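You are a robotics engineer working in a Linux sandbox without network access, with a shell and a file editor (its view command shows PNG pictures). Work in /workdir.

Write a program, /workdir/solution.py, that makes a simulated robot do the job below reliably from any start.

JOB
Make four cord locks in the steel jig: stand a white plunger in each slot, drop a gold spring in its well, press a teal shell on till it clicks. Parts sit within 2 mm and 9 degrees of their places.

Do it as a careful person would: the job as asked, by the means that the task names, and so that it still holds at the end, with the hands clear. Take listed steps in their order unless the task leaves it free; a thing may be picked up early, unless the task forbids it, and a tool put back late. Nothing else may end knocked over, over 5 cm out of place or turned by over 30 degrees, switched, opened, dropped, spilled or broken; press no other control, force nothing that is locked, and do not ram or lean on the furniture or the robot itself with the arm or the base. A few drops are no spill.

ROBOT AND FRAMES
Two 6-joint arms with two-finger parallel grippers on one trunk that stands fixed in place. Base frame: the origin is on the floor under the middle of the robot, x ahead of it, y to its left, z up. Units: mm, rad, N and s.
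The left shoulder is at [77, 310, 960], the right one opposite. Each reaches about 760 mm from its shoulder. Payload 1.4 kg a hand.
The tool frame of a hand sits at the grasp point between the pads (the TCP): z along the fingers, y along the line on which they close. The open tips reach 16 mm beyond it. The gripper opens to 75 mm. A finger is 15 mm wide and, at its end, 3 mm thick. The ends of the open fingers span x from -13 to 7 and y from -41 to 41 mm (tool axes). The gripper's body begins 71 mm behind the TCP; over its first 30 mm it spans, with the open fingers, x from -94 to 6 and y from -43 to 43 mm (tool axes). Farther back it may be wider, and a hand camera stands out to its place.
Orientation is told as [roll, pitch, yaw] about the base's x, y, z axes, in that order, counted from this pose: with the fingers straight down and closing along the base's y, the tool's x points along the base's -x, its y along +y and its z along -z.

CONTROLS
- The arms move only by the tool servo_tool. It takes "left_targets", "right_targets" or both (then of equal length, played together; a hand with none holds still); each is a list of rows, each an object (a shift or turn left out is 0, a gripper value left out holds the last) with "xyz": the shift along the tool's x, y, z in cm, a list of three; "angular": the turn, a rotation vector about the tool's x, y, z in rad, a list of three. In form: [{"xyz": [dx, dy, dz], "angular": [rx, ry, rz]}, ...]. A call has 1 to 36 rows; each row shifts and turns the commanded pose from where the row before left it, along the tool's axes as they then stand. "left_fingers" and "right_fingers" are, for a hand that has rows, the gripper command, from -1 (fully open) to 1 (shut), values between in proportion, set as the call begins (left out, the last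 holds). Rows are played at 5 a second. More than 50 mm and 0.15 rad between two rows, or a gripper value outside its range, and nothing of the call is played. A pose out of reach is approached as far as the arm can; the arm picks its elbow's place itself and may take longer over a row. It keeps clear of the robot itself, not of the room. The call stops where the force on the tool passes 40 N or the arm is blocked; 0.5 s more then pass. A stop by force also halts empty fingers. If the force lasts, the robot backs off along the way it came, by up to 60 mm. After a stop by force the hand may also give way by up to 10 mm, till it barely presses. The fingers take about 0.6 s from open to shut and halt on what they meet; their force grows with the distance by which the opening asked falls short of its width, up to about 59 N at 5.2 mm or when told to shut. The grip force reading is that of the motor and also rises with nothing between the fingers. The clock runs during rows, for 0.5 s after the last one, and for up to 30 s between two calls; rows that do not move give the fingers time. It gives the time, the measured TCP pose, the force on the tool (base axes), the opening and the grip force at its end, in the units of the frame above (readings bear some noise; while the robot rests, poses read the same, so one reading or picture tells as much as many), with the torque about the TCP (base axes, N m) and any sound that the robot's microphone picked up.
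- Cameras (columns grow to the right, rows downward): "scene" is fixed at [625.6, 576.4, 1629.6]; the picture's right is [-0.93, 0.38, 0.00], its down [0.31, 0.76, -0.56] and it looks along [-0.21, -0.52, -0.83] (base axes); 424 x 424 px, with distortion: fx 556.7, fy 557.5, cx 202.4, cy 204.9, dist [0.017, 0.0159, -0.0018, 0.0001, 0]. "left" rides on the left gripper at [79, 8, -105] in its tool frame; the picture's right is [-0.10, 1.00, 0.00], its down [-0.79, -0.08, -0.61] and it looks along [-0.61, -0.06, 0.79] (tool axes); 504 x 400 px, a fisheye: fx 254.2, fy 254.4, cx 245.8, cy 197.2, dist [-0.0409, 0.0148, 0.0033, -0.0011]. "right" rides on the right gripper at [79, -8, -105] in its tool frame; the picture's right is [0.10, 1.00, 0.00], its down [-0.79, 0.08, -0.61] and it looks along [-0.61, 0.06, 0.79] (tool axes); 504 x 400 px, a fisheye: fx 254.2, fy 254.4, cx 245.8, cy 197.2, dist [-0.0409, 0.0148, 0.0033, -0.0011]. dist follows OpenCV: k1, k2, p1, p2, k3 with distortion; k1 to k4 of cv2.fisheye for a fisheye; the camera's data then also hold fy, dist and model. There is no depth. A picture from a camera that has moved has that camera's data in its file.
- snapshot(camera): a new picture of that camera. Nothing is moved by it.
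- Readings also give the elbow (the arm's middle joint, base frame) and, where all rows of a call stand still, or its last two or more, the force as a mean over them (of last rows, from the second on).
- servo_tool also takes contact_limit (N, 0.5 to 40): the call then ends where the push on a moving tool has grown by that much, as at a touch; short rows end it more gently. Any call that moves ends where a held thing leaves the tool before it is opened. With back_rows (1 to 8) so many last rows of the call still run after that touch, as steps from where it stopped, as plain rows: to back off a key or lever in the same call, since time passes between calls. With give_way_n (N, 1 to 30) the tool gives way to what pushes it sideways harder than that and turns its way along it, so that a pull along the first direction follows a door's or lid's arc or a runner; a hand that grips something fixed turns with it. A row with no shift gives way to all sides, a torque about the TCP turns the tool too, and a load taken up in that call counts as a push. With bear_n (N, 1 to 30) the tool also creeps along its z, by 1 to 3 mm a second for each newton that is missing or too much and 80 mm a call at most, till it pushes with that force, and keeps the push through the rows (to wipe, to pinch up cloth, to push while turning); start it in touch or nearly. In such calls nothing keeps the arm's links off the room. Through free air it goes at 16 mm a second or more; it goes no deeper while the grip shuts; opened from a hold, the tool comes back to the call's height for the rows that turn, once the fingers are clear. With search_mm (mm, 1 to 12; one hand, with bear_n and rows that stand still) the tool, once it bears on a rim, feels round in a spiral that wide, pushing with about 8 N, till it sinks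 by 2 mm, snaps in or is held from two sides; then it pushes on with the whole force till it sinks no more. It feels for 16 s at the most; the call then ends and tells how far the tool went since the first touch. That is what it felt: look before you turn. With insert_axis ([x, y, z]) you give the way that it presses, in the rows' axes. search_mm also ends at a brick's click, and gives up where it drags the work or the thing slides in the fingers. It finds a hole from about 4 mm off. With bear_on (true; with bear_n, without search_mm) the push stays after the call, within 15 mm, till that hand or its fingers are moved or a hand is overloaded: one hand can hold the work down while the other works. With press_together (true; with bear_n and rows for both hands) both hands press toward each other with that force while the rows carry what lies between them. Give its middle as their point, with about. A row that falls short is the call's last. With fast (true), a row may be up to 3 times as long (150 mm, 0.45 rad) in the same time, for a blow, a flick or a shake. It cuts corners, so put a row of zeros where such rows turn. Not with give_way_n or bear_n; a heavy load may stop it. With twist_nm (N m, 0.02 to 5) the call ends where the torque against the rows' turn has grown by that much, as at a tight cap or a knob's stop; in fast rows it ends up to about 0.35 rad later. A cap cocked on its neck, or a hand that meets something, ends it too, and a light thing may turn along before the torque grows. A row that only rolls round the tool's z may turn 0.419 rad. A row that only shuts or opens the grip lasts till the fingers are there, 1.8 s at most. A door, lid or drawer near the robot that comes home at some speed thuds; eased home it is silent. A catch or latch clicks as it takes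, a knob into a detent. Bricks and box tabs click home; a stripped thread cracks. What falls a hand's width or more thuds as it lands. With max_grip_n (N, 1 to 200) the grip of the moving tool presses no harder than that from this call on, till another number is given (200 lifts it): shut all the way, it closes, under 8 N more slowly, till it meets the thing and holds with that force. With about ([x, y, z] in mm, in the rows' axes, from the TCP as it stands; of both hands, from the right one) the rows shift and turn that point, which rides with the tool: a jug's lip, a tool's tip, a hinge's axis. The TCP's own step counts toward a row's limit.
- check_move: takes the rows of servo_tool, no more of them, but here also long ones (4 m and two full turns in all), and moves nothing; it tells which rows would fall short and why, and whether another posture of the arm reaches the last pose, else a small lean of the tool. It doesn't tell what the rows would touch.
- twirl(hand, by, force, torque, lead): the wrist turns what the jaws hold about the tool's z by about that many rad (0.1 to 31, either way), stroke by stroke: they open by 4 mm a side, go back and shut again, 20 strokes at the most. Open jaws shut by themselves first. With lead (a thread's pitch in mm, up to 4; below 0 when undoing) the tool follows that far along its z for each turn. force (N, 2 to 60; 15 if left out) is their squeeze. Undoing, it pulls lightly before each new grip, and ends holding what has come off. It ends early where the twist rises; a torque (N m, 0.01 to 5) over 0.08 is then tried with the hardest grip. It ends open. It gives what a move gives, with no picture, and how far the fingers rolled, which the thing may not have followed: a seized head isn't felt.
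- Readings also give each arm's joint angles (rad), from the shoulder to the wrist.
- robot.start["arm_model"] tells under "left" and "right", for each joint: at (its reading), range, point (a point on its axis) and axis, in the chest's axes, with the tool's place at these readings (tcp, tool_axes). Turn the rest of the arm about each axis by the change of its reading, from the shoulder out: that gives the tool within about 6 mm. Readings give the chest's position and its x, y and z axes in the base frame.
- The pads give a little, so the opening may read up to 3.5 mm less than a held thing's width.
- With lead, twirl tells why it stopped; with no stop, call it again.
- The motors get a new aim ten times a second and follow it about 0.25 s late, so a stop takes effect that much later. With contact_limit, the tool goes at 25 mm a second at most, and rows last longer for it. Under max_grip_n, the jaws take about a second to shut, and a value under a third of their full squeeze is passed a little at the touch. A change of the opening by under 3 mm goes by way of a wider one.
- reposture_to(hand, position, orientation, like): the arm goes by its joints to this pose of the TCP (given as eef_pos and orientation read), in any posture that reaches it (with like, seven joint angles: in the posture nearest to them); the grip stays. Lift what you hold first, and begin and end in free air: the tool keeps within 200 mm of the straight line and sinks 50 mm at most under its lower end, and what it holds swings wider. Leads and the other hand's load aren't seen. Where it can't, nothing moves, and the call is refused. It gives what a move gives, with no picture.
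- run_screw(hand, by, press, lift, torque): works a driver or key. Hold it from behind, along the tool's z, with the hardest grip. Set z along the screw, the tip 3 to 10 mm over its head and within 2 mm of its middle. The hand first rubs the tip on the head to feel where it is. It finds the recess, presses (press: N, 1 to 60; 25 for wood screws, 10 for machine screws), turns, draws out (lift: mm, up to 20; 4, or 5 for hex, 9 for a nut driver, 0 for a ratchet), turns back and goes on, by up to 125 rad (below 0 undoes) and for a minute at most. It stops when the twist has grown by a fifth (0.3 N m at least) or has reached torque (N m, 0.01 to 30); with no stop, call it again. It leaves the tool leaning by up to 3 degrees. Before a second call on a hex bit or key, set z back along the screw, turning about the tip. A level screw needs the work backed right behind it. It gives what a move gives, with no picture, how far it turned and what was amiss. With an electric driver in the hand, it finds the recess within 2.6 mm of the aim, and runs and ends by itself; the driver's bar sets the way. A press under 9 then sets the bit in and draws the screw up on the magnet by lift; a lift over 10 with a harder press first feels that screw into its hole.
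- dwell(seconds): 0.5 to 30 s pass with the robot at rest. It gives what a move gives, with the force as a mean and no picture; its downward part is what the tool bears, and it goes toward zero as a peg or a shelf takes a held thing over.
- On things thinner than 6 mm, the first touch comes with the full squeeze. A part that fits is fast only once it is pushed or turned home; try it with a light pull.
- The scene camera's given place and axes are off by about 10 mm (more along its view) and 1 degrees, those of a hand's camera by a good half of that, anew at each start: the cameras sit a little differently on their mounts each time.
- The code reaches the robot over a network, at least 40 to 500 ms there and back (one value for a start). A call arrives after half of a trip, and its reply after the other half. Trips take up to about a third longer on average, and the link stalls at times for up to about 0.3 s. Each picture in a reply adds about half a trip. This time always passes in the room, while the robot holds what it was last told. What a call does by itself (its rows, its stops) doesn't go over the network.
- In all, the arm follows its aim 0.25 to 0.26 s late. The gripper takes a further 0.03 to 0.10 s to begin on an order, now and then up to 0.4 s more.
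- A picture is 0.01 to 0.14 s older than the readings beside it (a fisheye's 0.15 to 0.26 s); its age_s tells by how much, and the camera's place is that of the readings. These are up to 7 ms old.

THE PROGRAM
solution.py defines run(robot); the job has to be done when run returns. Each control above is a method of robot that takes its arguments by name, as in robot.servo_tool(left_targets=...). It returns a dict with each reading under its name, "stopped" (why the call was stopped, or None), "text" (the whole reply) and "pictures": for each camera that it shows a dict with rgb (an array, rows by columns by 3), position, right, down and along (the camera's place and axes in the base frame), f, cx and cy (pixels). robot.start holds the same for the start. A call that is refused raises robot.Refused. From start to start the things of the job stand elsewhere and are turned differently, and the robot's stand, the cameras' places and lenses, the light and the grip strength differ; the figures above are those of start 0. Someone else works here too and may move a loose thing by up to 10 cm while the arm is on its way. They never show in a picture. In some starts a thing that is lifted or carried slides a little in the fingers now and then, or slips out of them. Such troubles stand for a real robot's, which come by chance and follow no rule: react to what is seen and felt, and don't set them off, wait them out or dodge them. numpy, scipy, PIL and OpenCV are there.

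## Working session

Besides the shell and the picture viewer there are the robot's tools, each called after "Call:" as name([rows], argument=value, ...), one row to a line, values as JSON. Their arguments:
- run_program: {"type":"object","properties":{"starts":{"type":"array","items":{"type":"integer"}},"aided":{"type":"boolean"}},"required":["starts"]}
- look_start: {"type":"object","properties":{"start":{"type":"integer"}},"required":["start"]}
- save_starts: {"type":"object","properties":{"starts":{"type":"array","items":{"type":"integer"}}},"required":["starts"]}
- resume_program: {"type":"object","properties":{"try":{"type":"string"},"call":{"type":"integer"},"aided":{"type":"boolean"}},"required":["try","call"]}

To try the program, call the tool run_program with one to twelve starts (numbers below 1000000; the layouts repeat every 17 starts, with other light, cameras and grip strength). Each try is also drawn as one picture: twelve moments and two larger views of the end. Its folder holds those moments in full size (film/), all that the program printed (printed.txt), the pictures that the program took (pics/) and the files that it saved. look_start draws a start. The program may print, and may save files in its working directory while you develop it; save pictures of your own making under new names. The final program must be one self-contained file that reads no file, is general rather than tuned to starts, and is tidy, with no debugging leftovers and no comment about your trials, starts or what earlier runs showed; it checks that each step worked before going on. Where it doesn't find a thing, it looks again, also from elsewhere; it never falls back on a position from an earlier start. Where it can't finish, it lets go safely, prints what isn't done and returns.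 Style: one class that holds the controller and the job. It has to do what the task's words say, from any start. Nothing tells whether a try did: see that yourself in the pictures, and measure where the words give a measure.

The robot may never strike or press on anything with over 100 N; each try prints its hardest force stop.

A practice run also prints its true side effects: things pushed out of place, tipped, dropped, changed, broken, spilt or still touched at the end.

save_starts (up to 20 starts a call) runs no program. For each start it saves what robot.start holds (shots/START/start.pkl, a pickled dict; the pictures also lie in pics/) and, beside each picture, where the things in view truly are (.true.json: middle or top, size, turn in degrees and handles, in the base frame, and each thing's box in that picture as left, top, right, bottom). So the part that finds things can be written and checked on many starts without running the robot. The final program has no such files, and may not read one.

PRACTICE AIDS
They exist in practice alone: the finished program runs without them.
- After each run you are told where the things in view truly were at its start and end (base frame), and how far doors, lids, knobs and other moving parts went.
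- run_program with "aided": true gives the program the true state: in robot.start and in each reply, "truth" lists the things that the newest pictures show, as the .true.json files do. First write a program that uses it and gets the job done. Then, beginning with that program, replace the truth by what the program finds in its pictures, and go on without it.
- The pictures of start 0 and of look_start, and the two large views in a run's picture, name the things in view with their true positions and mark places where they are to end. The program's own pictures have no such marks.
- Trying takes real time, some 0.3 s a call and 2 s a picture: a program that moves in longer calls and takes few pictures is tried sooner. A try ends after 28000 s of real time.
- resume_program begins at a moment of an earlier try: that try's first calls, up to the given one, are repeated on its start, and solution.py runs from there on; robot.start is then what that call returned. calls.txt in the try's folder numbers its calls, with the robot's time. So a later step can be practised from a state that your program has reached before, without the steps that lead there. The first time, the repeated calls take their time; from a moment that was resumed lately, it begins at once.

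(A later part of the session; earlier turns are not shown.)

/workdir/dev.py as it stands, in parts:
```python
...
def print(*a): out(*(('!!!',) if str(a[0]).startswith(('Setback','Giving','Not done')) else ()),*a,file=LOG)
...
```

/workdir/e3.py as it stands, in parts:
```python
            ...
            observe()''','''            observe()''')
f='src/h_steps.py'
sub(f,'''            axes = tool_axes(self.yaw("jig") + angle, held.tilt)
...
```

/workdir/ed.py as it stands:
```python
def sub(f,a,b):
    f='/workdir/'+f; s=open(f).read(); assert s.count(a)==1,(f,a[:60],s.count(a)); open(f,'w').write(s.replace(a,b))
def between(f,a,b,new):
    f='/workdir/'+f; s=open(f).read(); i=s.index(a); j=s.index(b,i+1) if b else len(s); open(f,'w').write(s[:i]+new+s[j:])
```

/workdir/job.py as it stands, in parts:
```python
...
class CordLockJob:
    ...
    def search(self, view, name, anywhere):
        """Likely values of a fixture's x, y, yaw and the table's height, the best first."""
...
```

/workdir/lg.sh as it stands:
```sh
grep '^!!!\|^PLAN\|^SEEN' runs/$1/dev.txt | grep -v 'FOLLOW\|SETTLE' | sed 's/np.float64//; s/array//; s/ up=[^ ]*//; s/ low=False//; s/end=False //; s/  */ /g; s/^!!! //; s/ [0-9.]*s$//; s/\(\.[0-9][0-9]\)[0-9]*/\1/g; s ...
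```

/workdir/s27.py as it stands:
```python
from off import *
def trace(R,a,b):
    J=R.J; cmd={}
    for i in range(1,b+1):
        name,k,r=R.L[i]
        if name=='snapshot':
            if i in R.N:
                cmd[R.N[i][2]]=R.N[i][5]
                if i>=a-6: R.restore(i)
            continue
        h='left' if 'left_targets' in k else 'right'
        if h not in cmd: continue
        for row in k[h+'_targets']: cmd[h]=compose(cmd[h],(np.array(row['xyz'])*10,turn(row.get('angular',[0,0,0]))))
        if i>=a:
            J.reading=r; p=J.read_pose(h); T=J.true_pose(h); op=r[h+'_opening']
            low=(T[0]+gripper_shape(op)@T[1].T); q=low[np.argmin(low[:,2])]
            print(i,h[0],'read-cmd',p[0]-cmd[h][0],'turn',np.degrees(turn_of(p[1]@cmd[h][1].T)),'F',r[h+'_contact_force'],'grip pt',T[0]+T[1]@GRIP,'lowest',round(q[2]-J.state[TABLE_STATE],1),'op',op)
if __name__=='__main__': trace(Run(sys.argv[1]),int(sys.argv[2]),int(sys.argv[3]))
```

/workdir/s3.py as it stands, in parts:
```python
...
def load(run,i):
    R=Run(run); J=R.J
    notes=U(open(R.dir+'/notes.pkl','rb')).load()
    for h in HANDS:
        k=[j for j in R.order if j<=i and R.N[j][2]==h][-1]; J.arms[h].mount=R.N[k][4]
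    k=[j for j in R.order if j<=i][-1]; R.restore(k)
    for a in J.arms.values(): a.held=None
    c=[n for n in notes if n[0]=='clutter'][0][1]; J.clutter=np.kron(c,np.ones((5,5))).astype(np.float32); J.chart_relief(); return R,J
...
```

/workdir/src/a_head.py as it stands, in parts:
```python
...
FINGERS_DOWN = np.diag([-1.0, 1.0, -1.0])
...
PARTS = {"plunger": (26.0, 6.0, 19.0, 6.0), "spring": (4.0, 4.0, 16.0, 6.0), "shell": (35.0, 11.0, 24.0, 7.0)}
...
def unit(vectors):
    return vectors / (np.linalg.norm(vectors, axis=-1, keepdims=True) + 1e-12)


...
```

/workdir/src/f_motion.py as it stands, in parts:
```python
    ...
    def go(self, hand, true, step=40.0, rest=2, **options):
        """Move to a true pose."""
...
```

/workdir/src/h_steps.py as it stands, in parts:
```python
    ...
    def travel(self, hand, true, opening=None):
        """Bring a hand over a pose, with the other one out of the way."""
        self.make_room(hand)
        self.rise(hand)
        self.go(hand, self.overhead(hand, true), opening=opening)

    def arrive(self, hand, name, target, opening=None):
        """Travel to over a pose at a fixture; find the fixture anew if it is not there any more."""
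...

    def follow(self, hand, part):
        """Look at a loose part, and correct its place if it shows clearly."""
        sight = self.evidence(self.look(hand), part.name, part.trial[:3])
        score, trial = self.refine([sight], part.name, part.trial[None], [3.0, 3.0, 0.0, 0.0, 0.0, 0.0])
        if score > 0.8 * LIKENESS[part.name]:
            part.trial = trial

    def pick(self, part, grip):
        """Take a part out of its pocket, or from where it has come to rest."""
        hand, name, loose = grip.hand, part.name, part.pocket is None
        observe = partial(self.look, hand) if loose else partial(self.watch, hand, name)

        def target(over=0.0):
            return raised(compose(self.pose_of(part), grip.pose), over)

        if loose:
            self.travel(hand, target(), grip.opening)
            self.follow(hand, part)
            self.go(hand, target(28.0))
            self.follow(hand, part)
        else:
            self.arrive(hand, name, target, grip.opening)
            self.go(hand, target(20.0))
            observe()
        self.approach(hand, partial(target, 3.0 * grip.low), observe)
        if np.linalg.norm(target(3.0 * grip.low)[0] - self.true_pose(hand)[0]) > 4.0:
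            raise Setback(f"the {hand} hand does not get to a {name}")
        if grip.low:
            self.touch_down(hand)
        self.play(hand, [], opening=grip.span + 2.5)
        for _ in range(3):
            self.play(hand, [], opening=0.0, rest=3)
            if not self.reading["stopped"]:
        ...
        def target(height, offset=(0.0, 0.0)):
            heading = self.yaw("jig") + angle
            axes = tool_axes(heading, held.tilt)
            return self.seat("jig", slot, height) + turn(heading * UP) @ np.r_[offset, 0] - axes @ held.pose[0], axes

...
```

```bash
cd /workdir && sh lg.sh 022_start85; sh lg.sh 022_start90
```

```text
PLAN plunger 0 left tilt=0.35 op=17 cost=0.09 slot None (([450.23, 13.51, 767.26]), (-1.63))
INSPECT plunger [449. 11. 737.] 100 [54, 58, 62, 66] score 1.87 [434.2 4.6 751.2] ang [-93. -1. 7.] tilt 8 TRUE [([433, 2, 749], -94, 0)]
PLAN plunger None right end=True tilt=0.44 op=37 cost=0.46 slot 1 4.71
PLAN plunger 2 left tilt=0.26 op=17 cost=0.03 slot None (([448. , 81.29, 761.48]), (-0.57))
SHIFT plunger 40 0.5 147
ARRIVED 152
INSPECT plunger [450. 79. 733.] 100 [184, 188, 192, 196] score 1.79 [436.4 66.9 750.8] ang [149. -3. -2.] tilt 4 TRUE [([436, 67, 749], -34, 0)]
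PLAN plunger None right end=True tilt=0.44 op=37 cost=0.45 slot 0 4.71
DROP jig plunger [ 607.22 -183.86 767.06] 223
Setback: dropped.
INSPECT plunger [ 607. -184. 767.] 100 [229, 233] score 1.52 [ 600.2 -196.1 762.1] ang [ 64. 99. -157.] tilt 81 TRUE [([594, -197, 764], -97, 90)]
PLAN plunger None right end=True tilt=0.44 op=30 low=True cost=1.36 slot None (([486.72, 96.05, 752.8 ]), (0.88))
INSPECT plunger [497. 107. 739.] 100 [275, 279, 283, 287] score 2.10 [472.5 84.6 744.1] ang [-154. 92. -68.] tilt 91 TRUE [([472, 85, 743], -43, 90)]
PLAN plunger None left end=True tilt=0.17 op=37 low=True cost=0.43 slot None (([468.86, 128.72, 752.74]), (0.84))
INSPECT plunger [476. 136. 740.] 100 [329, 333, 337, 341] score 2.08 [458.2 119.9 744.1] ang [-11. 88. -25.] tilt 88 TRUE [([458, 121, 743], 138, 90)]
PLAN plunger None left end=True tilt=-0.58 op=37 low=True cost=1.71 slot None (([448.95, -28.03, 754.1 ]), (0.63))
INSPECT plunger [467. -16. 741.] 100 [384, 388, 392, 396] score 1.86 [449.9 -25.7 750.3] ang [126. 4. 3.] tilt 5 TRUE [([450, -28, 749], -55, 0)]
PLAN plunger None right end=True tilt=0.61 op=37 cost=0.72 slot 2 4.71
PLAN plunger 3 left tilt=0.35 op=17 cost=0.08 slot None (([467.13, 72.04, 764.45]), (-0.62))
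INSPECT plunger [470. 69. 738.] 100 [474, 478, 482, 486] score 1.85 [457. 56.8 750.7] ang [146. -3. 3.] tilt 4 TRUE [([456, 57, 749], -36, 0)]
PLAN plunger None right end=True tilt=0.61 op=37 cost=0.69 slot 3 4.71
Setback: the plunger is not where it was.
INSPECT plunger [470. 69. 749.] 100 [500, 504, 508, 512] score 1.81 [457.1 56.7 750.7] ang [146. -2. 2.] tilt 2 TRUE [([456, 57, 749], -36, 0)]
PLAN plunger None right end=True tilt=0.68 op=37 cost=0.97 slot 3 4.71
Setback: the plunger is not where it was.
INSPECT plunger [470. 68. 749.] 100 [526, 530, 534, 538] score 1.84 [456.2 57.1 750.9] ang [145. -1. 2.] tilt 3 TRUE [([456, 57, 749], -36, 0)]
PLAN plunger None right end=True tilt=0.61 op=37 cost=0.90 slot 3 4.71
Setback: the plunger is not where it was.
INSPECT plunger [469. 69. 749.] 100 [552, 556, 560, 564] score 1.83 [456.3 57. 750.7] ang [145. -2. 5.] tilt 5 TRUE [([456, 57, 749], -36, 0)]
PLAN plunger None right end=True tilt=0.76 op=37 cost=1.41 slot 3 4.71
Setback: a plunger does not go in at slot 4.
INSPECT plunger [466. -15. 737.] 100 [838, 842, 846, 850] score 1.79 [455.1 -17.6 750. ] ang [131. 2. 3.] tilt 4 TRUE [([455, -20, 749], -50, 0)]
PLAN plunger None right end=True tilt=0.61 op=37 cost=1.10 slot 3 4.71
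PLAN plunger 1 left tilt=0.26 op=17 cost=0.04 slot None (([468.15, 41.5 , 764.47]), (-0.68))
INSPECT plunger [469. 40. 738.] 100 [966, 970, 974, 978] score 1.82 [452.5 29.4 751.4] ang [-38. 1. -0.] tilt 1 TRUE [([453, 28, 749], -40, 0)]
PLAN plunger None right end=True tilt=0.44 op=37 cost=0.45 slot 0 4.71
PLAN spring 3 left tilt=0.84 op=15 cost=0.90 slot 2 3.92
SHIFT spring 100 1.5 1021
ARRIVED 1030
Setback: no spring is seen at slot 3.
INSPECT spring [612. -91. 766.] 100 [1067, 1071] score 0.72 [ 593.9 -105.5 774.4] ang [ 52. -4. 119.] tilt 118 TRUE [([593, -106, 771], 46, 0)]
ADOPTED [1, 1, 2, 1] {'plunger': [], 'spring': [0, 1, 2], 'shell': [0, 1, 2, 3]}
PLAN spring 1 right tilt=0.84 op=15 cost=0.96 slot 0 4.71
DROP holder spring [572. 123.26 762.61] 1091
Setback: dropped.
INSPECT spring [572. 123. 763.] 100 [1098, 1102] score 0.99 [558.3 108.4 763.3] ang [ 180. -1. -170.] tilt 170 TRUE [([558, 108, 760], -147, 0), ([561, 144, 760
ADOPTED [1, 1, 2, 1] {'plunger': [], 'spring': [0, 2, 1], 'shell': [0, 1, 2, 3]}
PLAN spring 1 right tilt=0.84 op=15 cost=1.05 slot 0 4.71
PLAN spring 2 left tilt=0.76 op=15 cost=0.70 slot 3 3.92
PLAN spring 0 right tilt=0.76 op=15 cost=0.71 slot 1 4.71
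PLAN shell 3 right end=True tilt=0.68 op=46 cost=0.83 slot 3 4.71
PLAN shell 2 right end=True tilt=0.53 op=46 cost=0.57 slot 2 4.71
PLAN shell 1 right end=True tilt=0.53 op=46 cost=0.57 slot 1 4.71
DROP jig shell [ 610.57 -135.89 788.19] 1404
Setback: dropped.
INSPECT shell [ 611. -136. 788.] 100 [1408, 1412] score 1.17 [ 586.1 -152.1 782.6] ang [144. 85. -53.] tilt 87 TRUE [([594, -152, 775], -94, 13)]
PLAN shell None right end=True tilt=0.53 op=46 low=True cost=0.85 slot None (([447.95, 32.57, 755.65]), (1.3))
Setback: the right hand feels nothing under it.
INSPECT shell [ 605. -137. 780.] 100 [1440, 1444] score 1.17 [ 589.1 -150.4 779.2] ang [-101. 106. -176.] tilt 74 TRUE [([594, -152, 774], -94, 13)]
PLAN shell None right end=True tilt=0.53 op=39 cost=1.38 slot None (([438.05, -7.38, 755.94]), (1.31))
INSPECT shell [435. -11. 753.] 100 [1477, 1481, 1485, 1489] score 1.78 [424.9 0.7 745.8] ang [168. 97. -1.] tilt 97 TRUE [([424, -1, 746], -13, 90)]
PLAN shell None left end=True tilt=-0.58 op=46 low=True cost=1.88 slot None (([528.87, 22.07, 756.76]), (-0.18))
INSPECT shell [545. 20. 739.] 100 [1530, 1534] score 1.45 [529.7 4.2 752.4] ang [78. -6. 4.] tilt 8 TRUE [([528, 5, 752], -102, 0)]
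PLAN shell None right end=True tilt=0.61 op=46 cost=0.84 slot 1 4.71
SHIFT jig 10 1.1 1554
ARRIVED 1562
PLAN plunger 2 left tilt=0.44 op=17 cost=0.17 slot 3 0
PLAN plunger 3 left tilt=0.35 op=17 cost=0.09 slot 2 0
PLAN plunger 0 left tilt=0.17 op=17 cost=0.03 slot 1 0
PLAN plunger 1 left tilt=0.17 op=17 cost=0.03 slot 0 0
DROP holder plunger [405.81 238.98 774.2 ] 156
Setback: dropped.
INSPECT plunger [406. 239. 774.] 100 [160, 164, 168, 172] score 1.66 [400.7 246.2 764.7] ang [ 90. -19. -6.] tilt 20 TRUE [([401, 245, 762], -88, 19)]
ADOPTED [0, 1, 1, 1] {'plunger': [1], 'spring': [0, 1, 2, 3], 'shell': [0, 1, 2, 3]}
PLAN plunger 1 left tilt=0.26 op=17 cost=0.05 slot 0 0
PLAN spring 0 right tilt=0.35 op=15 cost=0.07 slot 3 2.35
DROP jig spring [502.56 -28.16 778.94] 239
Setback: dropped.
INSPECT spring [503. -28. 779.] 100 [243, 247] score 0.89 [506.2 -24.5 777.8] ang [ -93. -2. -138.] tilt 138 TRUE [([506, -24, 777], -44, 43)]
PLAN spring None right tilt=0.35 op=15 cost=0.16 slot None (([376.95, -42.79, 766.91]), (-0.38))
Setback: the spring is not where it was.
INSPECT spring [505. -32. 779.] 100 [253, 257] score 0.88 [505.7 -24.5 778. ] ang [ 80. 1. -41.] tilt 41 TRUE [([506, -24, 777], -44, 43)]
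PLAN spring None right tilt=0.35 op=15 cost=0.12 slot None (([362.8 , 43.19, 766.74]), (-1.18))
Setback: the spring is not where it was.
INSPECT spring [504. -32. 779.] 100 [263, 267] score 0.89 [505.8 -24.1 777.8] ang [ 84. 1. 138.] tilt 138 TRUE [([506, -24, 777], -44, 43)]
PLAN spring None right tilt=0.53 op=15 cost=0.63 slot None (([353.29, -5.82, 765.49]), (0.9))
Setback: the spring is not where it was.
INSPECT spring [504. -32. 779.] 100 [273, 277] score 0.84 [505.8 -24.7 777.9] ang [ 82. 1. 139.] tilt 139 TRUE [([506, -24, 777], -44, 43)]
PLAN spring None right tilt=0.35 op=15 cost=0.40 slot None (([403.18, -77.57, 764.83]), (2.8))
Setback: the spring is not where it was.
INSPECT spring [504. -32. 779.] 100 [283, 287] score 0.78 [505.8 -24.8 778.5] ang [ 83. 1. -40.] tilt 40 TRUE [([506, -24, 777], -44, 43)]
PLAN spring None right tilt=0.35 op=15 cost=0.12 slot None (([414.29, -65.71, 764.84]), (2.5))
Setback: the spring is not where it was.
INSPECT spring [504. -32. 779.] 100 [293, 297] score 0.84 [505.8 -24.3 777.8] ang [ 90. 2. 140.] tilt 140 TRUE [([506, -24, 777], -44, 43)]
PLAN spring None right tilt=0.61 op=15 cost=0.56 slot None (([451.99, -83.32, 768.27]), (-1.03))
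Setback: the spring is not where it was.
INSPECT spring [504. -32. 779.] 100 [307, 311] score 0.83 [505.9 -24.6 778.2] ang [ -96. -0. -140.] tilt 140 TRUE [([506, -24, 777], -44, 43)]
PLAN spring None right tilt=0.26 op=15 cost=0.63 slot None (([353.93, 29.07, 765.29]), (-1.23))
Setback: the spring is not where it was.
INSPECT spring [504. -32. 779.] 100 [317, 321] score 0.88 [505.6 -24.1 777.8] ang [ 92. -3. 137.] tilt 137 TRUE [([506, -24, 777], -44, 43)]
PLAN spring None right tilt=0.26 op=15 cost=0.89 slot None (([408.52, -51.38, 764.53]), (1.74))
Setback: the spring is not where it was.
INSPECT spring [504. -32. 778.] 100 [327, 331] score 0.81 [506.3 -24.4 777.8] ang [ 76. -1. -41.] tilt 41 TRUE [([506, -24, 777], -44, 43)]
PLAN spring None right tilt=0.35 op=15 cost=0.27 slot None (([437.06, -53.28, 764.28]), (1.98))
Setback: the spring is not where it was.
INSPECT spring [504. -32. 778.] 100 [337, 341] score 0.78 [507.8 -21.3 773.3] ang [-136. 1. 43.] tilt 43 TRUE [([506, -24, 777], -44, 43)]
ADOPTED [1, 1, 1, 2] {'plunger': [], 'spring': [1, 2, 3], 'shell': [0, 1, 2, 3]}
PLAN spring 3 left tilt=0.26 op=15 cost=0.02 slot 2 0.78
PLAN spring 2 left tilt=0.26 op=15 cost=0.02 slot 1 0.78
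PLAN spring 1 left tilt=0.17 op=15 cost=0.01 slot 0 0.78
SHIFT spring 100 1.7 419
ARRIVED 427
PLAN shell 1 left tilt=0.61 op=22 cost=0.47 slot 1 0
Setback: a pose is out of the left arm's reach.
PLAN shell 2 right end=True tilt=0.61 op=46 cost=10.75 slot 0 1.57
PLAN shell 3 right tilt=0.61 op=22 cost=0.42 slot 1 3.14
DROP jig shell [490.8 62.73 791.38] 535
Setback: dropped.
INSPECT shell [491. 63. 791.] 100 [540, 544, 548, 552] score 1.31 [500.2 73.6 780. ] ang [-81. -13. 1.] tilt 13 TRUE [([499, 73, 781], 99, 33)]
PLAN shell None left end=True tilt=0.35 op=39 cost=1.09 slot 1 1.57
Setback: a shell does not go in at slot 2.
INSPECT shell [489. 209. 732.] 100 [987, 991, 995, 999] score 1.45 [476.5 223.2 745.6] ang [ 65. 101. -2.] tilt 101 TRUE [([476, 223, 746], 67, 90)]
PLAN shell None left end=True tilt=0.17 op=46 low=True cost=0.89 slot None (([490.38, 172.3 , 757.88]), (1.62))
INSPECT shell [490. 168. 745.] 100 [1040, 1044, 1048, 1052] score 1.38 [486.5 187.9 745.3] ang [129. 98. 57.] tilt 94 TRUE [([487, 188, 746], -174, 90)]
PLAN shell None left end=True tilt=-0.58 op=46 low=True cost=2.12 slot None (([458.48, 188.75, 758.58]), (0.11))
INSPECT shell [472. 189. 743.] 100 [1097, 1101, 1105, 1109] score 1.11 [469.5 198.5 752.3] ang [90. -8. 21.] tilt 23 TRUE [([469, 198, 752], 97, 0)]
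PLAN shell None left tilt=0.17 op=22 cost=0.04 slot 1 0
PLAN shell 1 right tilt=0.44 op=22 cost=0.18 slot 2 3.14
PLAN shell 0 right tilt=0.35 op=22 cost=0.09 slot 3 3.14
Setback: a shell does not go in at slot 4.
INSPECT shell [450. -39. 739.] 100 [1581, 1585, 1589, 1593] score 1.09 [451.8 -31.7 752.1] ang [-143. 4. -3.] tilt 5 TRUE [([451, -31, 752], 40, 0)]
PLAN shell None right tilt=0.35 op=22 cost=0.25 slot 3 3.14
```

```bash
cd /workdir && awk '/INSPECT plunger \[469/&&/552/,/does not go in/' runs/022_start85/dev.txt | cut -c1-200 | head -48; python3 s27.py 022_start85 566 600 | cut -c1-150
```

```text
!!! INSPECT plunger [469.  69. 749.] 100.0 [552, 556, 560, 564] score 1.83 [456.3  57.  750.7] ang [145.  -2.   5.] tilt 5 TRUE [([456.0, 57.0, 749.0], -36.0, 0)] 6s
!!! SETTLE [456.3  57.  749.5] ang [145.   0.   0.] tilt 0 TRUE [([456.0, 57.0, 749.0], -36.0, 0)]
PLAN plunger None right end=True tilt=0.76 up=0.76 op=37.0 low=False cost=1.41 slot 3 4.71238898038469 1.0s
    565 l t 969.7 [447.5, 50.3, 862.7] F [0.0, -0.2, -1.2] op 69.9 0.0  
    566 l t 970.7 [445.7, 48.2, 865.8] F [3.1, -3.0, -0.4] op 69.9 0.1  
    567 l t 975.2 [258.5, 446.8, 980.6] F [1.4, 1.4, 0.7] op 69.9 0.0  
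    568 r t 980.1 [460.0, 46.3, 854.6] F [-0.8, -0.8, 0.5] op 36.9 0.1  
  look 569 r None spr:0.97/1.0 plu!:0.76/0.8,0.76/0.7 jig:0.96/1.2 0.2s 
!!! FOLLOW 569 {'spring', 'jig'} 1.12 [0.28 1.85] [456.7  58.8 749.4] ang [145.   0.   0.] tilt 0 TRUE [([456.0, 57.0, 749.0], -36.0, 0)]
    570 r t 983.2 [461.2, 48.3, 778.1] F [-2.5, -0.9, 0.7] op 36.9 0.0  
  look 571 r None spr:0.89/1.2 jig:0.91/1.9 plu!:0.71/0.6,0.71/0.6 she:0.91/0.8 0.2s 
!!! FOLLOW 571 {'spring', 'jig', 'shell'} 0.72 [ -3.81 -10.09] [452.7  48.8 749.3] ang [145.   0.   0.] tilt 0 TRUE [([456.0, 57.0, 749.0], -36.0, 0)]
    572 r t 986.2 [455.4, 38.9, 762.3] F [0.1, -0.3, 1.1] op 36.9 0.0  
    573 r t 987.3 [455.7, 38.6, 759.4] F [0.1, 0.1, 0.5] op 36.9 0.1  
    574 r t 988.3 [455.9, 37.8, 756.8] F [-1.2, -0.6, 0.7] op 36.9 0.0  
    575 r t 989.3 [456.7, 37.9, 754.6] F [-1.8, 0.2, 0.4] op 36.9 0.0  
  look 576 r None spr:0.95/1.1 jig!:0.59/1.2,0.67/1.2 she:0.93/2.0 plu!:0.36/0.3,0.36/0.3 0.2s 
    577 r t 991.0 [456.9, 37.1, 752.4] F [0.1, 0.1, -0.1] op 36.9 0.0  
    578 r t 992.1 [457.1, 36.1, 750.1] F [-0.3, 1.6, 1.0] op 36.9 0.1  
    579 r t 993.3 [457.5, 36.4, 750.0] F [-1.4, -2.0, 1.6] op 28.9 0.0  
    580 r t 995.0 [458.4, 35.7, 750.2] F [-0.4, -0.3, 1.7] op 24.2 59.1  
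  look 581 r None jig:0.85/0.8,0.85/0.8 spr:0.94/1.3 she:0.93/1.6 plu!:0.69/0.2,0.69/0.2 0.3s 
    582 r t 997.6 [458.1, 36.1, 761.7] F [0.9, 0.2, -1.5] op 24.2 59.3  
  look 583 r None jig!:0.78/1.5,0.78/1.5,0.78/1.8 spr:0.92/1.1 she:0.93/0.3 plu!:0.71/0.4,0.71/0.4 0.4s 
    584 r t 999.7 [458.0, 35.4, 786.9] F [0.6, 0.9, -2.2] op 24.2 59.6  
    585 r t 1001.3 [457.4, 37.4, 851.7] F [0.0, 0.4, -1.4] op 24.2 59.0  
    586 r t 1004.8 [595.7, -64.6, 858.8] F [1.9, 1.4, -0.1] op 24.2 58.8  
  look 587 r jig jig:0.92/1.8 spr:0.97/1.6 0.1s foot [72.55  1.6  85.87] ERR plunger [-8.77 -0.77 -0.03] true [601.0, -56.0, 856.0] -91.0 2
    588 r t 1007.4 [595.5, -66.3, 794.2] F [-0.3, -0.1, 1.1] op 24.2 59.5  
  look 589 r jig jig:0.95/2.2 spr:0.95/1.0 she!:0.79/0.6,0.79/0.6 0.2s foot [70.45  0.8  22.15] ERR plunger [-9.14  0.13  0.25] true [602.0, -59.0, 792.0] -91.0 2
    590 r t 1009.5 [596.1, -67.7, 782.5] F [-2.4, -0.5, 0.4] op 24.2 59.2  
    591 r t 1010.5 [596.6, -67.4, 781.1] F [0.0, 1.3, 2.2] op 24.2 59.4  
    592 r t 1011.5 [596.4, -67.6, 778.5] F [-0.7, 0.4, 1.6] op 24.2 58.6  
    593 r t 1012.7 [596.0, -67.9, 776.4] F [-4.0, -3.4, 0.2] op 24.2 58.4  
  look 594 r jig jig:0.88/2.0 spr:0.93/0.8 she:0.92/0.8 0.1s foot [68.68 -0.59  4.62] ERR plunger [-8.82 -0.72 -0.28] true [603.0, -60.0, 775.0] -92.0 2
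    595 r t 1014.4 [596.0, -68.1, 773.6] F [-0.1, -0.2, -0.1] op 24.2 59.5  
    596 r t 1015.4 [595.6, -67.8, 772.3] F [-0.7, 1.1, 1.4] op 24.2 59.1  
    597 r t 1016.5 [595.8, -67.7, 771.5] F [-4.8, -3.4, 3.4] op 24.2 59.1  
    598 r t 1017.5 [596.8, -67.8, 771.8] F [-1.4, 0.4, 5.7] op 24.2 59.2  
    599 r t 1020.1 [598.0, -67.6, 771.3] F [-3.5, -2.1, 4.1] op 24.2 58.9  
    600 r t 1021.2 [598.2, -67.3, 771.1] F [-2.1, 0.1, 6.3] op 24.2 58.9  
    601 r t 1023.8 [599.7, -67.1, 770.6] F [-5.3, -1.5, 4.8] op 24.2 59.1  
    602 r t 1024.8 [600.1, -67.3, 770.1] F [-5.5, -2.0, 8.7] op 24.2 59.2  
    603 r t 1026.3 [600.7, -66.8, 771.4] F [-0.9, -0.5, 2.9] op 24.2 59.1  
  look 604 r jig jig:0.87/1.3 spr:0.97/0.8 she:0.82/0.8 0.2s foot [69.3  -5.12 -0.15] ERR plunger [-8.41 -0.28 -0.05] true [607.0, -60.0, 770.0] -92.0 1
    605 r t 1028.7 [596.1, -68.8, 782.2] F [0.6, 0.4, -0.8] op 24.2 58.9  
  look 606 r jig jig:0.92/2.3 spr:0.93/0.9 she:0.96/1.2 0.1s foot [67.07  0.45  8.68] ERR plunger [-8.86 -0.06 -0.22] true [602.0, -62.0, 779.0] -92.0 1
    607 r t 1030.5 [595.3, -67.1, 784.3] F [3.5, 1.2, -1.1] op 24.2 58.6  
566 l read-cmd [-1.78 -2.12  0.12] turn [ 0.   -0.01 -0.17] F [3.1, -3.0, -0.4] grip pt [456.82  52.65 853.54] lowest 110.9 op 69.9
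567 l read-cmd [-0.44 -1.62  3.1 ] turn [0.35 0.12 0.25] F [1.4, 1.4, 0.7] grip pt [258.55 458.36 970.14] lowest 228.5 op 69.9
568 r read-cmd [-0.41  0.03  0.48] turn [-0.4  -0.03 -0.03] F [-0.8, -0.8, 0.5] grip pt [469.11  68.51 856.68] lowest 111.7 op 36.9
570 r read-cmd [ 0.27  0.07 -0.05] turn [-0.44  0.06 -0.01] F [-2.5, -0.9, 0.7] grip pt [470.07  70.41 780.21] lowest 35.2 op 36.9
572 r read-cmd [-0.96  0.9   1.1 ] turn [-0.38  0.02 -0.32] F [0.1, -0.3, 1.1] grip pt [464.71  61.09 764.48] lowest 19.4 op 36.9
573 r read-cmd [-1.71  1.42  0.72] turn [-0.15  0.07 -0.14] F [0.1, 0.1, 0.5] grip pt [465.03  60.79 761.64] lowest 16.5 op 36.9
574 r read-cmd [-2.33  1.2   0.61] turn [-0.07  0.35  0.12] F [-1.2, -0.6, 0.7] grip pt [465.28  59.97 758.99] lowest 13.8 op 36.9
575 r read-cmd [-2.15  1.25 -0.17] turn [-0.04  0.37  0.06] F [-1.8, 0.2, 0.4] grip pt [466.09  60.07 756.83] lowest 11.6 op 36.9
577 r read-cmd [-2.12  1.73  0.6 ] turn [-0.14  0.19  0.06] F [0.1, 0.1, -0.1] grip pt [466.13  60.85 755.  ] lowest 9.8 op 36.9
578 r read-cmd [-1.94  1.44  1.09] turn [0.11 0.16 0.12] F [-0.3, 1.6, 1.0] grip pt [466.38  59.83 752.74] lowest 7.5 op 36.9
579 r read-cmd [-1.54  1.74  0.99] turn [0.21 0.2  0.19] F [-1.4, -2.0, 1.6] grip pt [466.77  60.13 752.64] lowest 7.5 op 28.9
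580 r read-cmd [-0.64  1.04  1.19] turn [0.21 0.2  0.08] F [-0.4, -0.3, 1.7] grip pt [467.71  59.41 752.84] lowest 7.8 op 24.2
582 r read-cmd [-0.94  1.44 -2.31] turn [0.21 0.2  0.08] F [0.9, 0.2, -1.5] grip pt [466.97  59.84 763.85] lowest 18.6 op 24.2
584 r read-cmd [-1.04  0.74 -2.11] turn [0.12 0.27 0.08] F [0.6, 0.9, -2.2] grip pt [466.92  58.69 788.78] lowest 43.6 op 24.2
585 r read-cmd [-0.68  1.86 -2.76] turn [ 0.09 -0.06  0.28] F [0.0, 0.4, -1.4] grip pt [466.15  60.67 853.66] lowest 108.4 op 24.2
586 r read-cmd [-0.93  2.56  1.13] turn [ 0.23 -0.04  0.36] F [1.9, 1.4, -0.1] grip pt [609.97 -43.76 857.63] lowest 112.5 op 24.2
588 r read-cmd [-1.69  1.49  1.06] turn [0.14 0.04 0.28] F [-0.3, -0.1, 1.1] grip pt [609.21 -44.76 794.16] lowest 48.8 op 24.2
590 r read-cmd [-1.85  1.38  0.37] turn [ 0.19 -0.1   0.14] F [-2.4, -0.5, 0.4] grip pt [610.79 -46.4  783.48] lowest 38.1 op 24.2
591 r read-cmd [-1.49  1.61  1.4 ] turn [ 0.26 -0.12  0.1 ] F [0.0, 1.3, 2.2] grip pt [611.28 -46.09 782.1 ] lowest 36.7 op 24.2
592 r read-cmd [-1.43  1.59  1.42] turn [ 0.31 -0.13  0.11] F [-0.7, 0.4, 1.6] grip pt [611.08 -46.29 779.48] lowest 34.1 op 24.2
593 r read-cmd [-1.73  1.31  0.81] turn [ 0.18 -0.15  0.11] F [-4.0, -3.4, 0.2] grip pt [610.68 -46.61 777.36] lowest 32.0 op 24.2
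595 r read-cmd [-1.31  0.74  0.76] turn [ 0.08 -0.06  0.01] F [-0.1, -0.2, -0.1] grip pt [611.48 -47.02 774.79] lowest 29.4 op 24.2
596 r read-cmd [-1.25  0.52  1.48] turn [-0.15 -0.22 -0.08] F [-0.7, 1.1, 1.4] grip pt [611.07 -46.72 773.47] lowest 28.1 op 24.2
597 r read-cmd [-1.05  0.62  2.68] turn [-0.24  0.01 -0.16] F [-4.8, -3.4, 3.4] grip pt [611.26 -46.62 772.55] lowest 27.2 op 24.2
598 r read-cmd [-0.05  0.52  4.98] turn [-0.24 -0.1  -0.16] F [-1.4, 0.4, 5.7] grip pt [612.27 -46.72 772.88] lowest 27.6 op 24.2
599 r read-cmd [1.15 0.72 4.98] turn [-0.24 -0.5  -0.27] F [-3.5, -2.1, 4.1] grip pt [613.47 -46.53 772.5 ] lowest 27.2 op 24.2
600 r read-cmd [1.35 1.02 6.78] turn [-0.24 -0.62 -0.27] F [-2.1, 0.1, 6.3] grip pt [613.66 -46.22 772.33] lowest 27.0 op 24.2
```

```bash
cd /workdir && cat > s31.py <<'E'
import glob,re,numpy as np
rows=[]
for f in sorted(glob.glob('runs/0[12]*/dev.txt')):
    name=None;k=0
    for l in open(f):
        if l.startswith('PLAN'): name=l.split()[1]; tilt=re.search(r'tilt=(\S+)',l); k=0
        m=re.match(r'!!! FOLLOW (\d+) (\{.*?\}|set\(\)) (\S+) \[(.*?)\] \[(.*?)\].*TRUE \[\(\[(.*?)\], (\S+), (\d+)',l)
        if m:
            d=np.array(m[4].split(),float); e=np.array(m[5].split(),float); t=np.array(m[6].split(','),float); k+=1
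            rows.append((name,k,float(m[3]),np.linalg.norm(d),np.linalg.norm(e[:2]-d-t[:2]),np.linalg.norm(e[:2]-t[:2]),f[5:16],m[1],m[2].count(',')+(m[2]!='set()'),tilt[1],m[8]))
for n in ('plunger','spring','shell'):
  for k in (1,2):
    A=np.array([r[2:6] for r in rows if r[0]==n and r[1]==k]); print(n,k,len(A),'score',np.percentile(A[:,0],[0,10,50]).round(2),'step',np.percentile(A[:,1],[50,90,100]).round(1),'before',np.percentile(A[:,2],[50,90,100]).round(1),'after',np.percentile(A[:,3],[50,90,100]).round(1))
for r in rows:
    if r[3]>2.8: print(*[round(x,2) if isinstance(x,float) else x for x in r])
E
python3 s31.py
```

```text
plunger 1 69 score [0.74 1.27 1.91] step [1.  2.  3.9] before [0.8 2.1 6.1] after [1.5 2.9 6.3]
plunger 2 69 score [0.4  0.79 1.91] step [ 0.9  2.7 10.8] before [1.5 2.9 6.2] after [ 1.5  5.4 13.4]
spring 1 36 score [0.06 0.08 0.88] step [1.1 3.8 7.9] before [0.7 1.6 2.7] after [1.6 3.6 7.8]
spring 2 27 score [0.08 0.44 0.96] step [1.1 3.  4.7] before [1.2 2.5 3.7] after [1.2 3.1 4.7]
shell 1 80 score [0.63 1.16 1.34] step [0.8 2.6 7.3] before [ 1.1  2.9 12.9] after [ 1.3  4.1 14.7]
shell 2 80 score [0.51 1.03 1.33] step [0.7 3.1 5.1] before [ 1.3  4.1 14.8] after [ 1.1  6.1 16.8]
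spring 1 1.04 4.33 1.88 2.45 016_start18 418 3 0.35 90
spring 2 1.08 2.86 2.5 0.42 016_start18 420 3 0.35 90
spring 2 1.03 4.66 1.73 3.02 016_start18 613 1 0.26 180
spring 1 1.02 2.83 1.02 3.67 016_start18 906 3 0.35 0
plunger 1 1.28 2.88 0.72 3.54 017_start17 108 1 0.44 0
plunger 1 2.13 3.86 2.05 3.76 017_start17 364 3 0.26 0
plunger 1 0.74 2.96 5.5 2.82 017_start23 892 2 0.84 0
plunger 2 0.51 10.63 2.84 13.39 017_start23 894 2 0.84 0
plunger 1 1.0 3.85 0.12 3.91 017_start23 931 3 0.76 0
plunger 2 0.79 7.39 3.98 10.72 017_start23 933 2 0.76 0
plunger 2 0.86 4.69 0.4 4.3 017_start23 980 2 0.61 0
plunger 2 1.16 3.24 1.61 4.13 019_start51 427 4 0.53 0
shell 1 1.25 2.98 1.58 1.46 019_start53 972 3 -0.35 180
shell 2 1.07 3.14 14.45 15.33 021_start74 464 1 0.26 0
shell 1 0.91 2.84 8.03 10.41 021_start74 580 1 0.68 0
shell 2 0.51 4.31 10.3 13.75 021_start74 582 1 0.68 0
shell 2 1.57 3.45 1.34 2.22 021_start74 2508 2 -0.58 180
spring 2 0.81 2.93 1.0 2.14 022_start10 258 2 0.35 0
plunger 2 0.67 9.53 1.79 7.75 022_start85 519 4 0.68 0
plunger 2 0.72 10.79 1.96 8.84 022_start85 571 3 0.76 0
shell 2 1.21 4.62 7.33 11.86 022_start85 1418 3 0.53 13
shell 1 1.14 3.9 1.51 3.96 022_start88 574 1 -0.35 0
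shell 2 1.43 5.06 3.97 8.91 022_start88 576 1 -0.35 0
shell 1 0.63 3.98 0.61 3.37 022_start89 634 3 -0.58 0
shell 2 1.41 3.94 3.39 0.58 022_start89 636 3 -0.58 0
shell 2 1.27 4.15 0.22 4.1 022_start89 845 3 0.68 180
shell 1 1.5 3.93 3.11 4.88 022_start89 945 2 -0.35 180
spring 1 0.09 7.89 0.46 7.77 022_start90 271 3 0.53 43
spring 1 0.45 3.32 0.3 3.52 022_start90 301 3 0.61 43
spring 2 0.08 4.3 3.56 2.62 022_start90 303 3 0.61 43
spring 1 0.07 6.07 0.35 6.26 022_start90 315 3 0.26 43
shell 1 1.16 6.58 1.52 7.82 022_start90 556 3 0.35 33
spring 2 0.66 2.85 2.23 4.67 022_start95 298 4 -0.15 0
spring 2 0.21 3.12 1.77 4.7 022_start95 1241 3 -0.58 90
spring 1 0.08 4.92 1.57 5.08 022_start99 411 3 0.0 90
shell 1 1.17 7.34 0.75 7.91 022_start99 573 3 0.61 0
shell 2 0.95 3.05 7.85 6.62 022_start99 575 3 0.61 0
shell 1 1.63 2.98 2.93 0.51 022_start99 680 3 0.84 0
shell 2 0.88 4.66 1.39 3.31 022_start99 825 1 0.68 180
```

```bash
cd /workdir && cat > s32.py <<'E'
from off import *
import re
rows=[]
for f in sorted(glob.glob('runs/01[4-9]*/dev.txt')+glob.glob('runs/02*/dev.txt')):
    L=None; steps=[]
    for l in open(f):
        if l.startswith('PLAN'): name=l.split()[1]; tilt=re.search(r'tilt=(\S+)',l); steps=[]; plan=l
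        m=re.match(r'!!! FOLLOW (\d+) (\{.*?\}|set\(\)) (\S+) \[(.*?)\]',l)
        if m: steps.append((int(m[1]),float(m[3]),np.array(m[4].split(),float)))
        m=re.search(r'look (\d+) (.) jig .* ERR \w+ \[(.*?)\]',l)
        if m and len(steps)==2 and float(re.search(r'foot \[.*?(\S+)\s*\]',l)[1])<50:
            L=L or pickle.load(open(f[:-7]+'log.pkl','rb')); h={'l':'left','r':'right'}[m[2]]
            r=next(r for _,_,r in L[steps[1][0]::-1] if 'left_eef_pos' in r); A=Rotation.from_euler('xyz',r[h+'_orientation']).as_matrix()@FINGERS_DOWN
            hd=unit(-A[:2,0]); e=np.array(m[3].split(),float)
            rows.append((name,float(tilt[1]),steps[0][2]@hd,steps[1][2]@hd,e[0],e[2],steps[1][1])); steps=[]
for n in PARTS:
    A=np.array([r[1:] for r in rows if r[0]==n]); s=A[:,1]+A[:,2]; ok=np.abs(s)<4
    print(n,len(A),'ERR',np.percentile(A[:,3],[0,10,50,90,100]).round(1),'w/o follow',np.percentile(A[:,3]-s,[0,10,50,90,100]).round(1),'fit',np.polyfit(s[ok],A[ok,3],1).round(2), 'rms by gain',[round(float(np.sqrt(np.mean((A[ok,3]-(1-g)*s[ok])**2))),2) for g in (0,.25,.5,.75,1)])
    print(np.c_[A[:,0],s,A[:,3],A[:,5]].T.round(1))
E
python3 s32.py
```

```text
plunger 48 ERR [-9.1 -1.4  0.4  3.4  4.9] w/o follow [-2.4 -1.8 -0.1  1.1  1.9] fit [ 1.2  -0.36] rms by gain [1.11, 1.18, 1.36, 1.61, 1.91]
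[[ 0.2  0.4  0.5  0.6  0.4  0.4  0.4  0.5  0.8  0.8  0.6  0.3  0.4  0.3  0.2  0.3  0.3  0.4  0.2  0.2  0.2  0.4  0.7  0.3  0.2  0.6  0.4  0.2  0.4  0.4  0.5  0.4  0.6  0.4  0.4  0.3  0.4  0.4  0.6
   0.8  0.6  0.4  0.4  0.4  0.2  0.4  0.8  0.4]
 [-0.5  3.   1.9  2.3  1.6  1.2  0.2  0.4  0.7  0.1  0.3  0.7  1.8  1.1  1.   0.  -0.7  1.   0.9  1.3 -0.5  0.7  1.6  0.4  0.7  0.5  0.4 -0.2  2.9  3.4  3.  -0.8  0.1 -1.7  2.6  1.7  2.4  2.3  1.4
  -8.7  2.5  1.7  0.6  0.4  1.2  1.2  0.8  1.4]
 [-0.1  4.9  2.8  1.4  2.5  1.   1.7 -0.2  0.3 -1.7 -0.1 -0.1 -0.3  0.4  1.5  0.  -0.8  0.1  1.  -0.2 -2.1  0.4 -0.4 -0.9  0.7  0.1  0.5  0.4  3.4  3.9  3.2 -0.1 -1.9 -0.5  1.8 -0.2  4.1  3.5  2.1
  -9.1  3.5  2.8 -1.9 -1.3  1.4  1.9  0.7  2.4]
 [ 2.   1.2  1.9  1.6  2.   1.9  1.8  1.9  1.4  1.4  1.7  1.9  2.   1.9  1.8  2.   1.9  2.   2.   2.   2.   2.   1.6  1.9  2.   1.9  2.   2.   2.   1.4  1.2  1.8  2.   2.   2.   2.   1.9  0.8  1.6
   0.7  1.2  1.1  2.   1.8  2.   2.   1.5  1.9]]
spring 10 ERR [-1.4 -1.2  0.3  1.9  2.1] w/o follow [-1.  -1.  -0.6  0.8  0.9] fit [ 0.95 -0.25] rms by gain [0.77, 0.76, 0.88, 1.09, 1.35]
[[ 0.3  0.4  0.4  0.4  0.3  0.2  0.4  0.3  0.4  0.2]
 [ 2.8  1.1 -0.2  2.6  0.5  0.1 -0.3  0.9 -0.6 -0.3]
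 [ 2.1  1.6 -1.2  1.9 -0.5 -0.  -0.8  1.7 -1.4  0.6]
 [ 1.   1.1  1.   0.8  1.1  1.   1.   1.   1.   1.1]]
shell 20 ERR [-0.6 -0.3  1.   2.2  7.5] w/o follow [-0.8 -0.4  0.7  1.8  3.4] fit [0.28 0.85] rms by gain [1.28, 1.2, 1.17, 1.19, 1.25]
[[ 0.4  0.2  0.4  0.8  0.6  0.6  0.6  0.4  0.4  0.3  0.4  0.6  0.4  0.3  0.2  0.4  0.2  0.4  0.5  0.8]
 [ 0.2  0.4 -0.5  1.7  0.1  1.6 -0.6 -0.1  0.2  0.4  0.2 -0.4 -0.6  1.1 -2.5  7.2  0.4  0.2  0.3  1.5]
 [-0.2  0.5  0.8  2.2  1.3  2.   1.1 -0.6  1.1  1.4 -0.6  2.2  0.5  0.5  1.   7.5  0.5  1.2  0.   2.4]
 [ 1.4  1.3  1.3  1.3  1.2  1.2  1.2  1.3  1.2  1.3  1.3  1.1  1.2  1.2  1.3  0.9  1.3  1.3  1.3  1.2]]
```

```bash
cd /workdir && python3 - <<'E'
from ed import *
between('src/h_steps.py','    def follow(self, hand, part):','    def pick(self','')
sub('src/h_steps.py','''            self.travel(hand, target(), grip.opening)
            self.follow(hand, part)
            self.go(hand, target(28.0))
            self.follow(hand, part)
        else:
            self.arrive(hand, name, target, grip.opening)
            self.go(hand, target(20.0))
            observe()
''','''            self.travel(hand, target(), grip.opening)
            observe()
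        else:
            self.arrive(hand, name, target, grip.opening)
        self.go(hand, target(20.0))
        observe()
''')
E
sh lg.sh 022_start89 | tail -22; sh lg.sh 022_start99 | tail -42
```

```text
INSPECT shell [400. 152. 760.] 100 [826, 830, 834, 838] score 1.29 [404.2 126.9 750.1] ang [ 91. -6. 179.] tilt 174 TRUE [([402, 127, 752], 91, 180)]
PLAN shell None right tilt=0.68 op=22 cost=0.75 slot None (([318.17, -70.94, 770.61]), (-0.93))
INSPECT shell [316. -69. 769.] 100 [876, 880, 884, 888] score 1.39 [300.4 -41.2 751.8] ang [ 127. -4. -177.] tilt 175 TRUE [([300, -43, 752], -51, 180)]
PLAN shell None left tilt=0.84 op=22 cost=1.01 slot None (([360.37, 330.77, 772.32]), (-0.73))
INSPECT shell [360. 334. 761.] 100 [929, 933, 937, 941] score 1.18 [331.8 359.5 753.3] ang [ 140. -11. -179.] tilt 169 TRUE [([335, 359, 752], -40, 180)]
PLAN shell None left tilt=-0.35 op=22 cost=0.70 slot None (([318.11, 23.28, 768.81]), (-2.12))
INSPECT shell [316. 20. 764.] 100 [977, 981, 985, 989] score 1.13 [306.1 2.6 753.9] ang [ 58. 3. 179.] tilt 177 TRUE [([304, 1, 752], -121, 180)]
PLAN shell None left tilt=0.76 op=22 cost=0.82 slot None (([310.64, 336.23, 775.42]), (-1.52))
INSPECT shell [311. 340. 764.] 100 [1027, 1031, 1035, 1039] score 1.21 [309.8 377.2 754.3] ang [-88. 1. 176.] tilt 176 TRUE [([308, 376, 752], -86, 180)]
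PLAN shell None left tilt=-0.35 op=22 cost=1.04 slot None (([452.48, -24.93, 764.77]), (-1.11))
INSPECT shell [459. -31. 765.] 100 [1077, 1081, 1085, 1089] score 1.32 [407.7 -22. 746.2] ang [ 98. -5. -179.] tilt 175 TRUE []
INSPECT shell [402. -27. 748.] 20 [1093, 1097, 1101, 1105] score 1.35 [410.5 -18.6 752.3] ang [-92. 88. 59.] tilt 89 TRUE []
PLAN shell None left end=True tilt=0.76 op=46 low=True cost=11.50 slot None (([273.26, 84.37, 762.47]), (-1.79))
Setback: the shell is not where it was.
INSPECT shell [405. -24. 754.] 100 [1119, 1123, 1127, 1131] score 1.23 [407. -24.3 746.2] ang [ 99. 4. -180.] tilt 176 TRUE []
Setback: no way is found to bring a shell to the jig.
INSPECT shell [402. -29. 748.] 100 [1135, 1139, 1143, 1147] score 1.26 [477.4 -53.2 753.1] ang [-65. 5. 180.] tilt 175 TRUE [([476, -52, 752], 118, 180)]
INSPECT shell [472. -58. 755.] 20 [1151, 1155, 1159, 1163] score 1.22 [475.8 -51.7 753.1] ang [ -61. 4. -174.] tilt 173 TRUE [([476, -52, 752], 118, 180)]
PLAN shell None left end=True tilt=0.61 op=46 cost=1.14 slot None (([434.66, 120.69, 761.55]), (-2.09))
MOVED lid [512, 99, 799] 99 [522, 106, 799] 93
MOVED lidded box for finished locks [512, 99, 770] 99 [522, 106, 770] 93
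Not done: slot 3 lacks its shell.
PLAN shell None right end=True tilt=-0.58 op=46 low=True cost=11.54 slot None (([548.43, -81.21, 759.34]), (1.43))
INSPECT shell [551. -64. 741.] 100 [663, 667] score 1.48 [548.4 -56.7 746.7] ang [ -9. 5. -173.] tilt 172 TRUE [([547, -58, 752], -8, 0)]
Setback: no way is found to bring a shell to the jig.
INSPECT shell [553. -65. 747.] 100 [671, 675] score 1.44 [549.1 -57. 748.4] ang [171. -5. 165.] tilt 164 TRUE [([547, -58, 752], -8, 0)]
PLAN shell None left tilt=0.84 op=22 cost=0.91 slot None (([426.32, 116.62, 769.36]), (-1.84))
PLAN shell 0 right tilt=0.44 op=22 cost=0.58 slot None (([476.24, -12.7 , 771.15]), (0.62))
INSPECT shell [480. -9. 739.] 100 [748, 752] score 1.25 [414.6 108.5 753.2] ang [ 75. -7. 180.] tilt 173 TRUE [([414, 109, 752], 75, 180)]
INSPECT shell [421. 103. 754.] 20 [757, 761, 765, 769] score 1.33 [415.9 111. 751.8] ang [ 74. -6. 175.] tilt 172 TRUE [([414, 109, 752], 75, 180)]
PLAN shell None left tilt=-0.15 op=22 cost=0.74 slot None (([464.65, 145.88, 768.84]), (1.21))
INSPECT shell [465. 151. 763.] 100 [807, 811, 815, 819] score 1.35 [468. 182.8 752.2] ang [-114. 2. -178.] tilt 177 TRUE [([467, 182, 752], 69, 180)]
PLAN shell None left tilt=0.68 op=22 cost=0.76 slot None (([435.59, 122.46, 770.26]), (1.15))
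INSPECT shell [436. 119. 765.] 100 [855, 859, 863, 867] score 1.42 [418.9 99.9 752. ] ang [ 64. -3. -179.] tilt 177 TRUE [([418, 99, 752], 66, 180)]
PLAN shell None left tilt=0.84 op=22 cost=1.39 slot None (([432.24, 133.69, 769.14]), (1.41))
INSPECT shell [431. 130. 762.] 100 [906, 910, 914, 918] score 1.28 [420.7 105.4 751.7] ang [ 77. -7. -170.] tilt 168 TRUE [([419, 104, 752], -99, 180)]
PLAN shell None left tilt=-0.58 op=22 cost=2.08 slot None (([433.31, 125.73, 762.13]), (-1.78))
INSPECT shell [431. 121. 759.] 100 [955, 959, 963, 967] score 1.13 [423.5 118.6 757.9] ang [-109. 3. 92.] tilt 92 TRUE [([422, 117, 757], 78, 90)]
PLAN shell None left tilt=-0.58 op=15 cost=1.97 slot None (([438.19, 81.25, 759.45]), (-1.49))
INSPECT shell [438. 59. 741.] 100 [1005, 1009, 1013, 1017] score 1.41 [474.5 -1.1 753.8] ang [-148. 6. -3.] tilt 6 TRUE [([475, -2, 752], -145, 0)]
INSPECT shell [480. -7. 754.] 20 [1021, 1025] score 1.57 [475. -1.5 753.3] ang [-148. 1. -8.] tilt 8 TRUE [([475, -2, 752], -145, 0)]
PLAN shell None right tilt=0.76 op=22 cost=1.15 slot 3 0
PLAN shell 3 right tilt=0.44 op=22 cost=0.17 slot 1 0
DROP table shell [ 613.4 -188.33 815.9 ] 1098
Setback: dropped.
INSPECT shell [ 613. -188. 816.] 100 [1102, 1106] score 1.24 [ 602.2 -194.2 752.4] ang [ 67. -7. -174.] tilt 171 TRUE [([600, -195, 752], -109, 180)]
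Setback: no way is found to bring a shell to the jig.
INSPECT shell [ 604. -201. 753.] 100 [1110, 1114] score 1.23 [ 550.7 -130.5 762.9] ang [-161. 6. -118.] tilt 118 TRUE []
INSPECT shell [ 554. -137. 763.] 20 [1118, 1122] score 0.67 [ 549. -130.4 764.2] ang [-164. -5. -131.] tilt 131 TRUE []
INSPECT shell [ 754. -201. 753.] 100 [] score 0.00 None
INSPECT shell [679. -71. 753.] 100 [1126, 1130] score 0.00 None
INSPECT shell [529. -71. 753.] 100 [1134, 1138] score 0.49 [ 550.5 -132. 766.7] ang [-174. -4. -94.] tilt 94 TRUE []
INSPECT shell [ 454. -201. 753.] 100 [1142, 1146, 1150, 1154] score 0.00 None
INSPECT shell [ 529. -331. 753.] 100 [1159, 1163, 1167, 1171] score 1.46 [ 589.9 -306.5 752.7] ang [-130. 86. -119.] tilt 92 TRUE []
INSPECT shell [ 591. -314. 753.] 20 [1175, 1179] score 0.94 [ 590.2 -309.9 751. ] ang [-116. 8. 176.] tilt 171 TRUE []
Setback: no way is found to bring a shell to the jig.
INSPECT shell [ 591. -317. 751.] 100 [1183, 1187] score 1.19 [ 600.4 -195.4 754.1] ang [ 64. -6. -179.] tilt 174 TRUE [([600, -195, 752], -109, 180)]
INSPECT shell [ 602. -202. 755.] 20 [1191, 1195] score 1.23 [ 601.4 -195. 753.1] ang [ 66. -8. -165.] tilt 163 TRUE [([600, -195, 752], -109, 180)]
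Setback: no way is found to bring a shell to the jig.
INSPECT shell [ 603. -202. 754.] 100 [1199, 1203] score 1.22 [ 601.4 -194.4 753.3] ang [ 65. -7. -172.] tilt 169 TRUE [([600, -195, 752], -109, 180)]
Setback: no way is found to bring a shell to the jig.
PLAN shell 1 right tilt=0.35 op=22 cost=0.26 slot 0 0
Not done: slot 2 lacks its shell.
Not done: slot 3 lacks its spring, shell.
```

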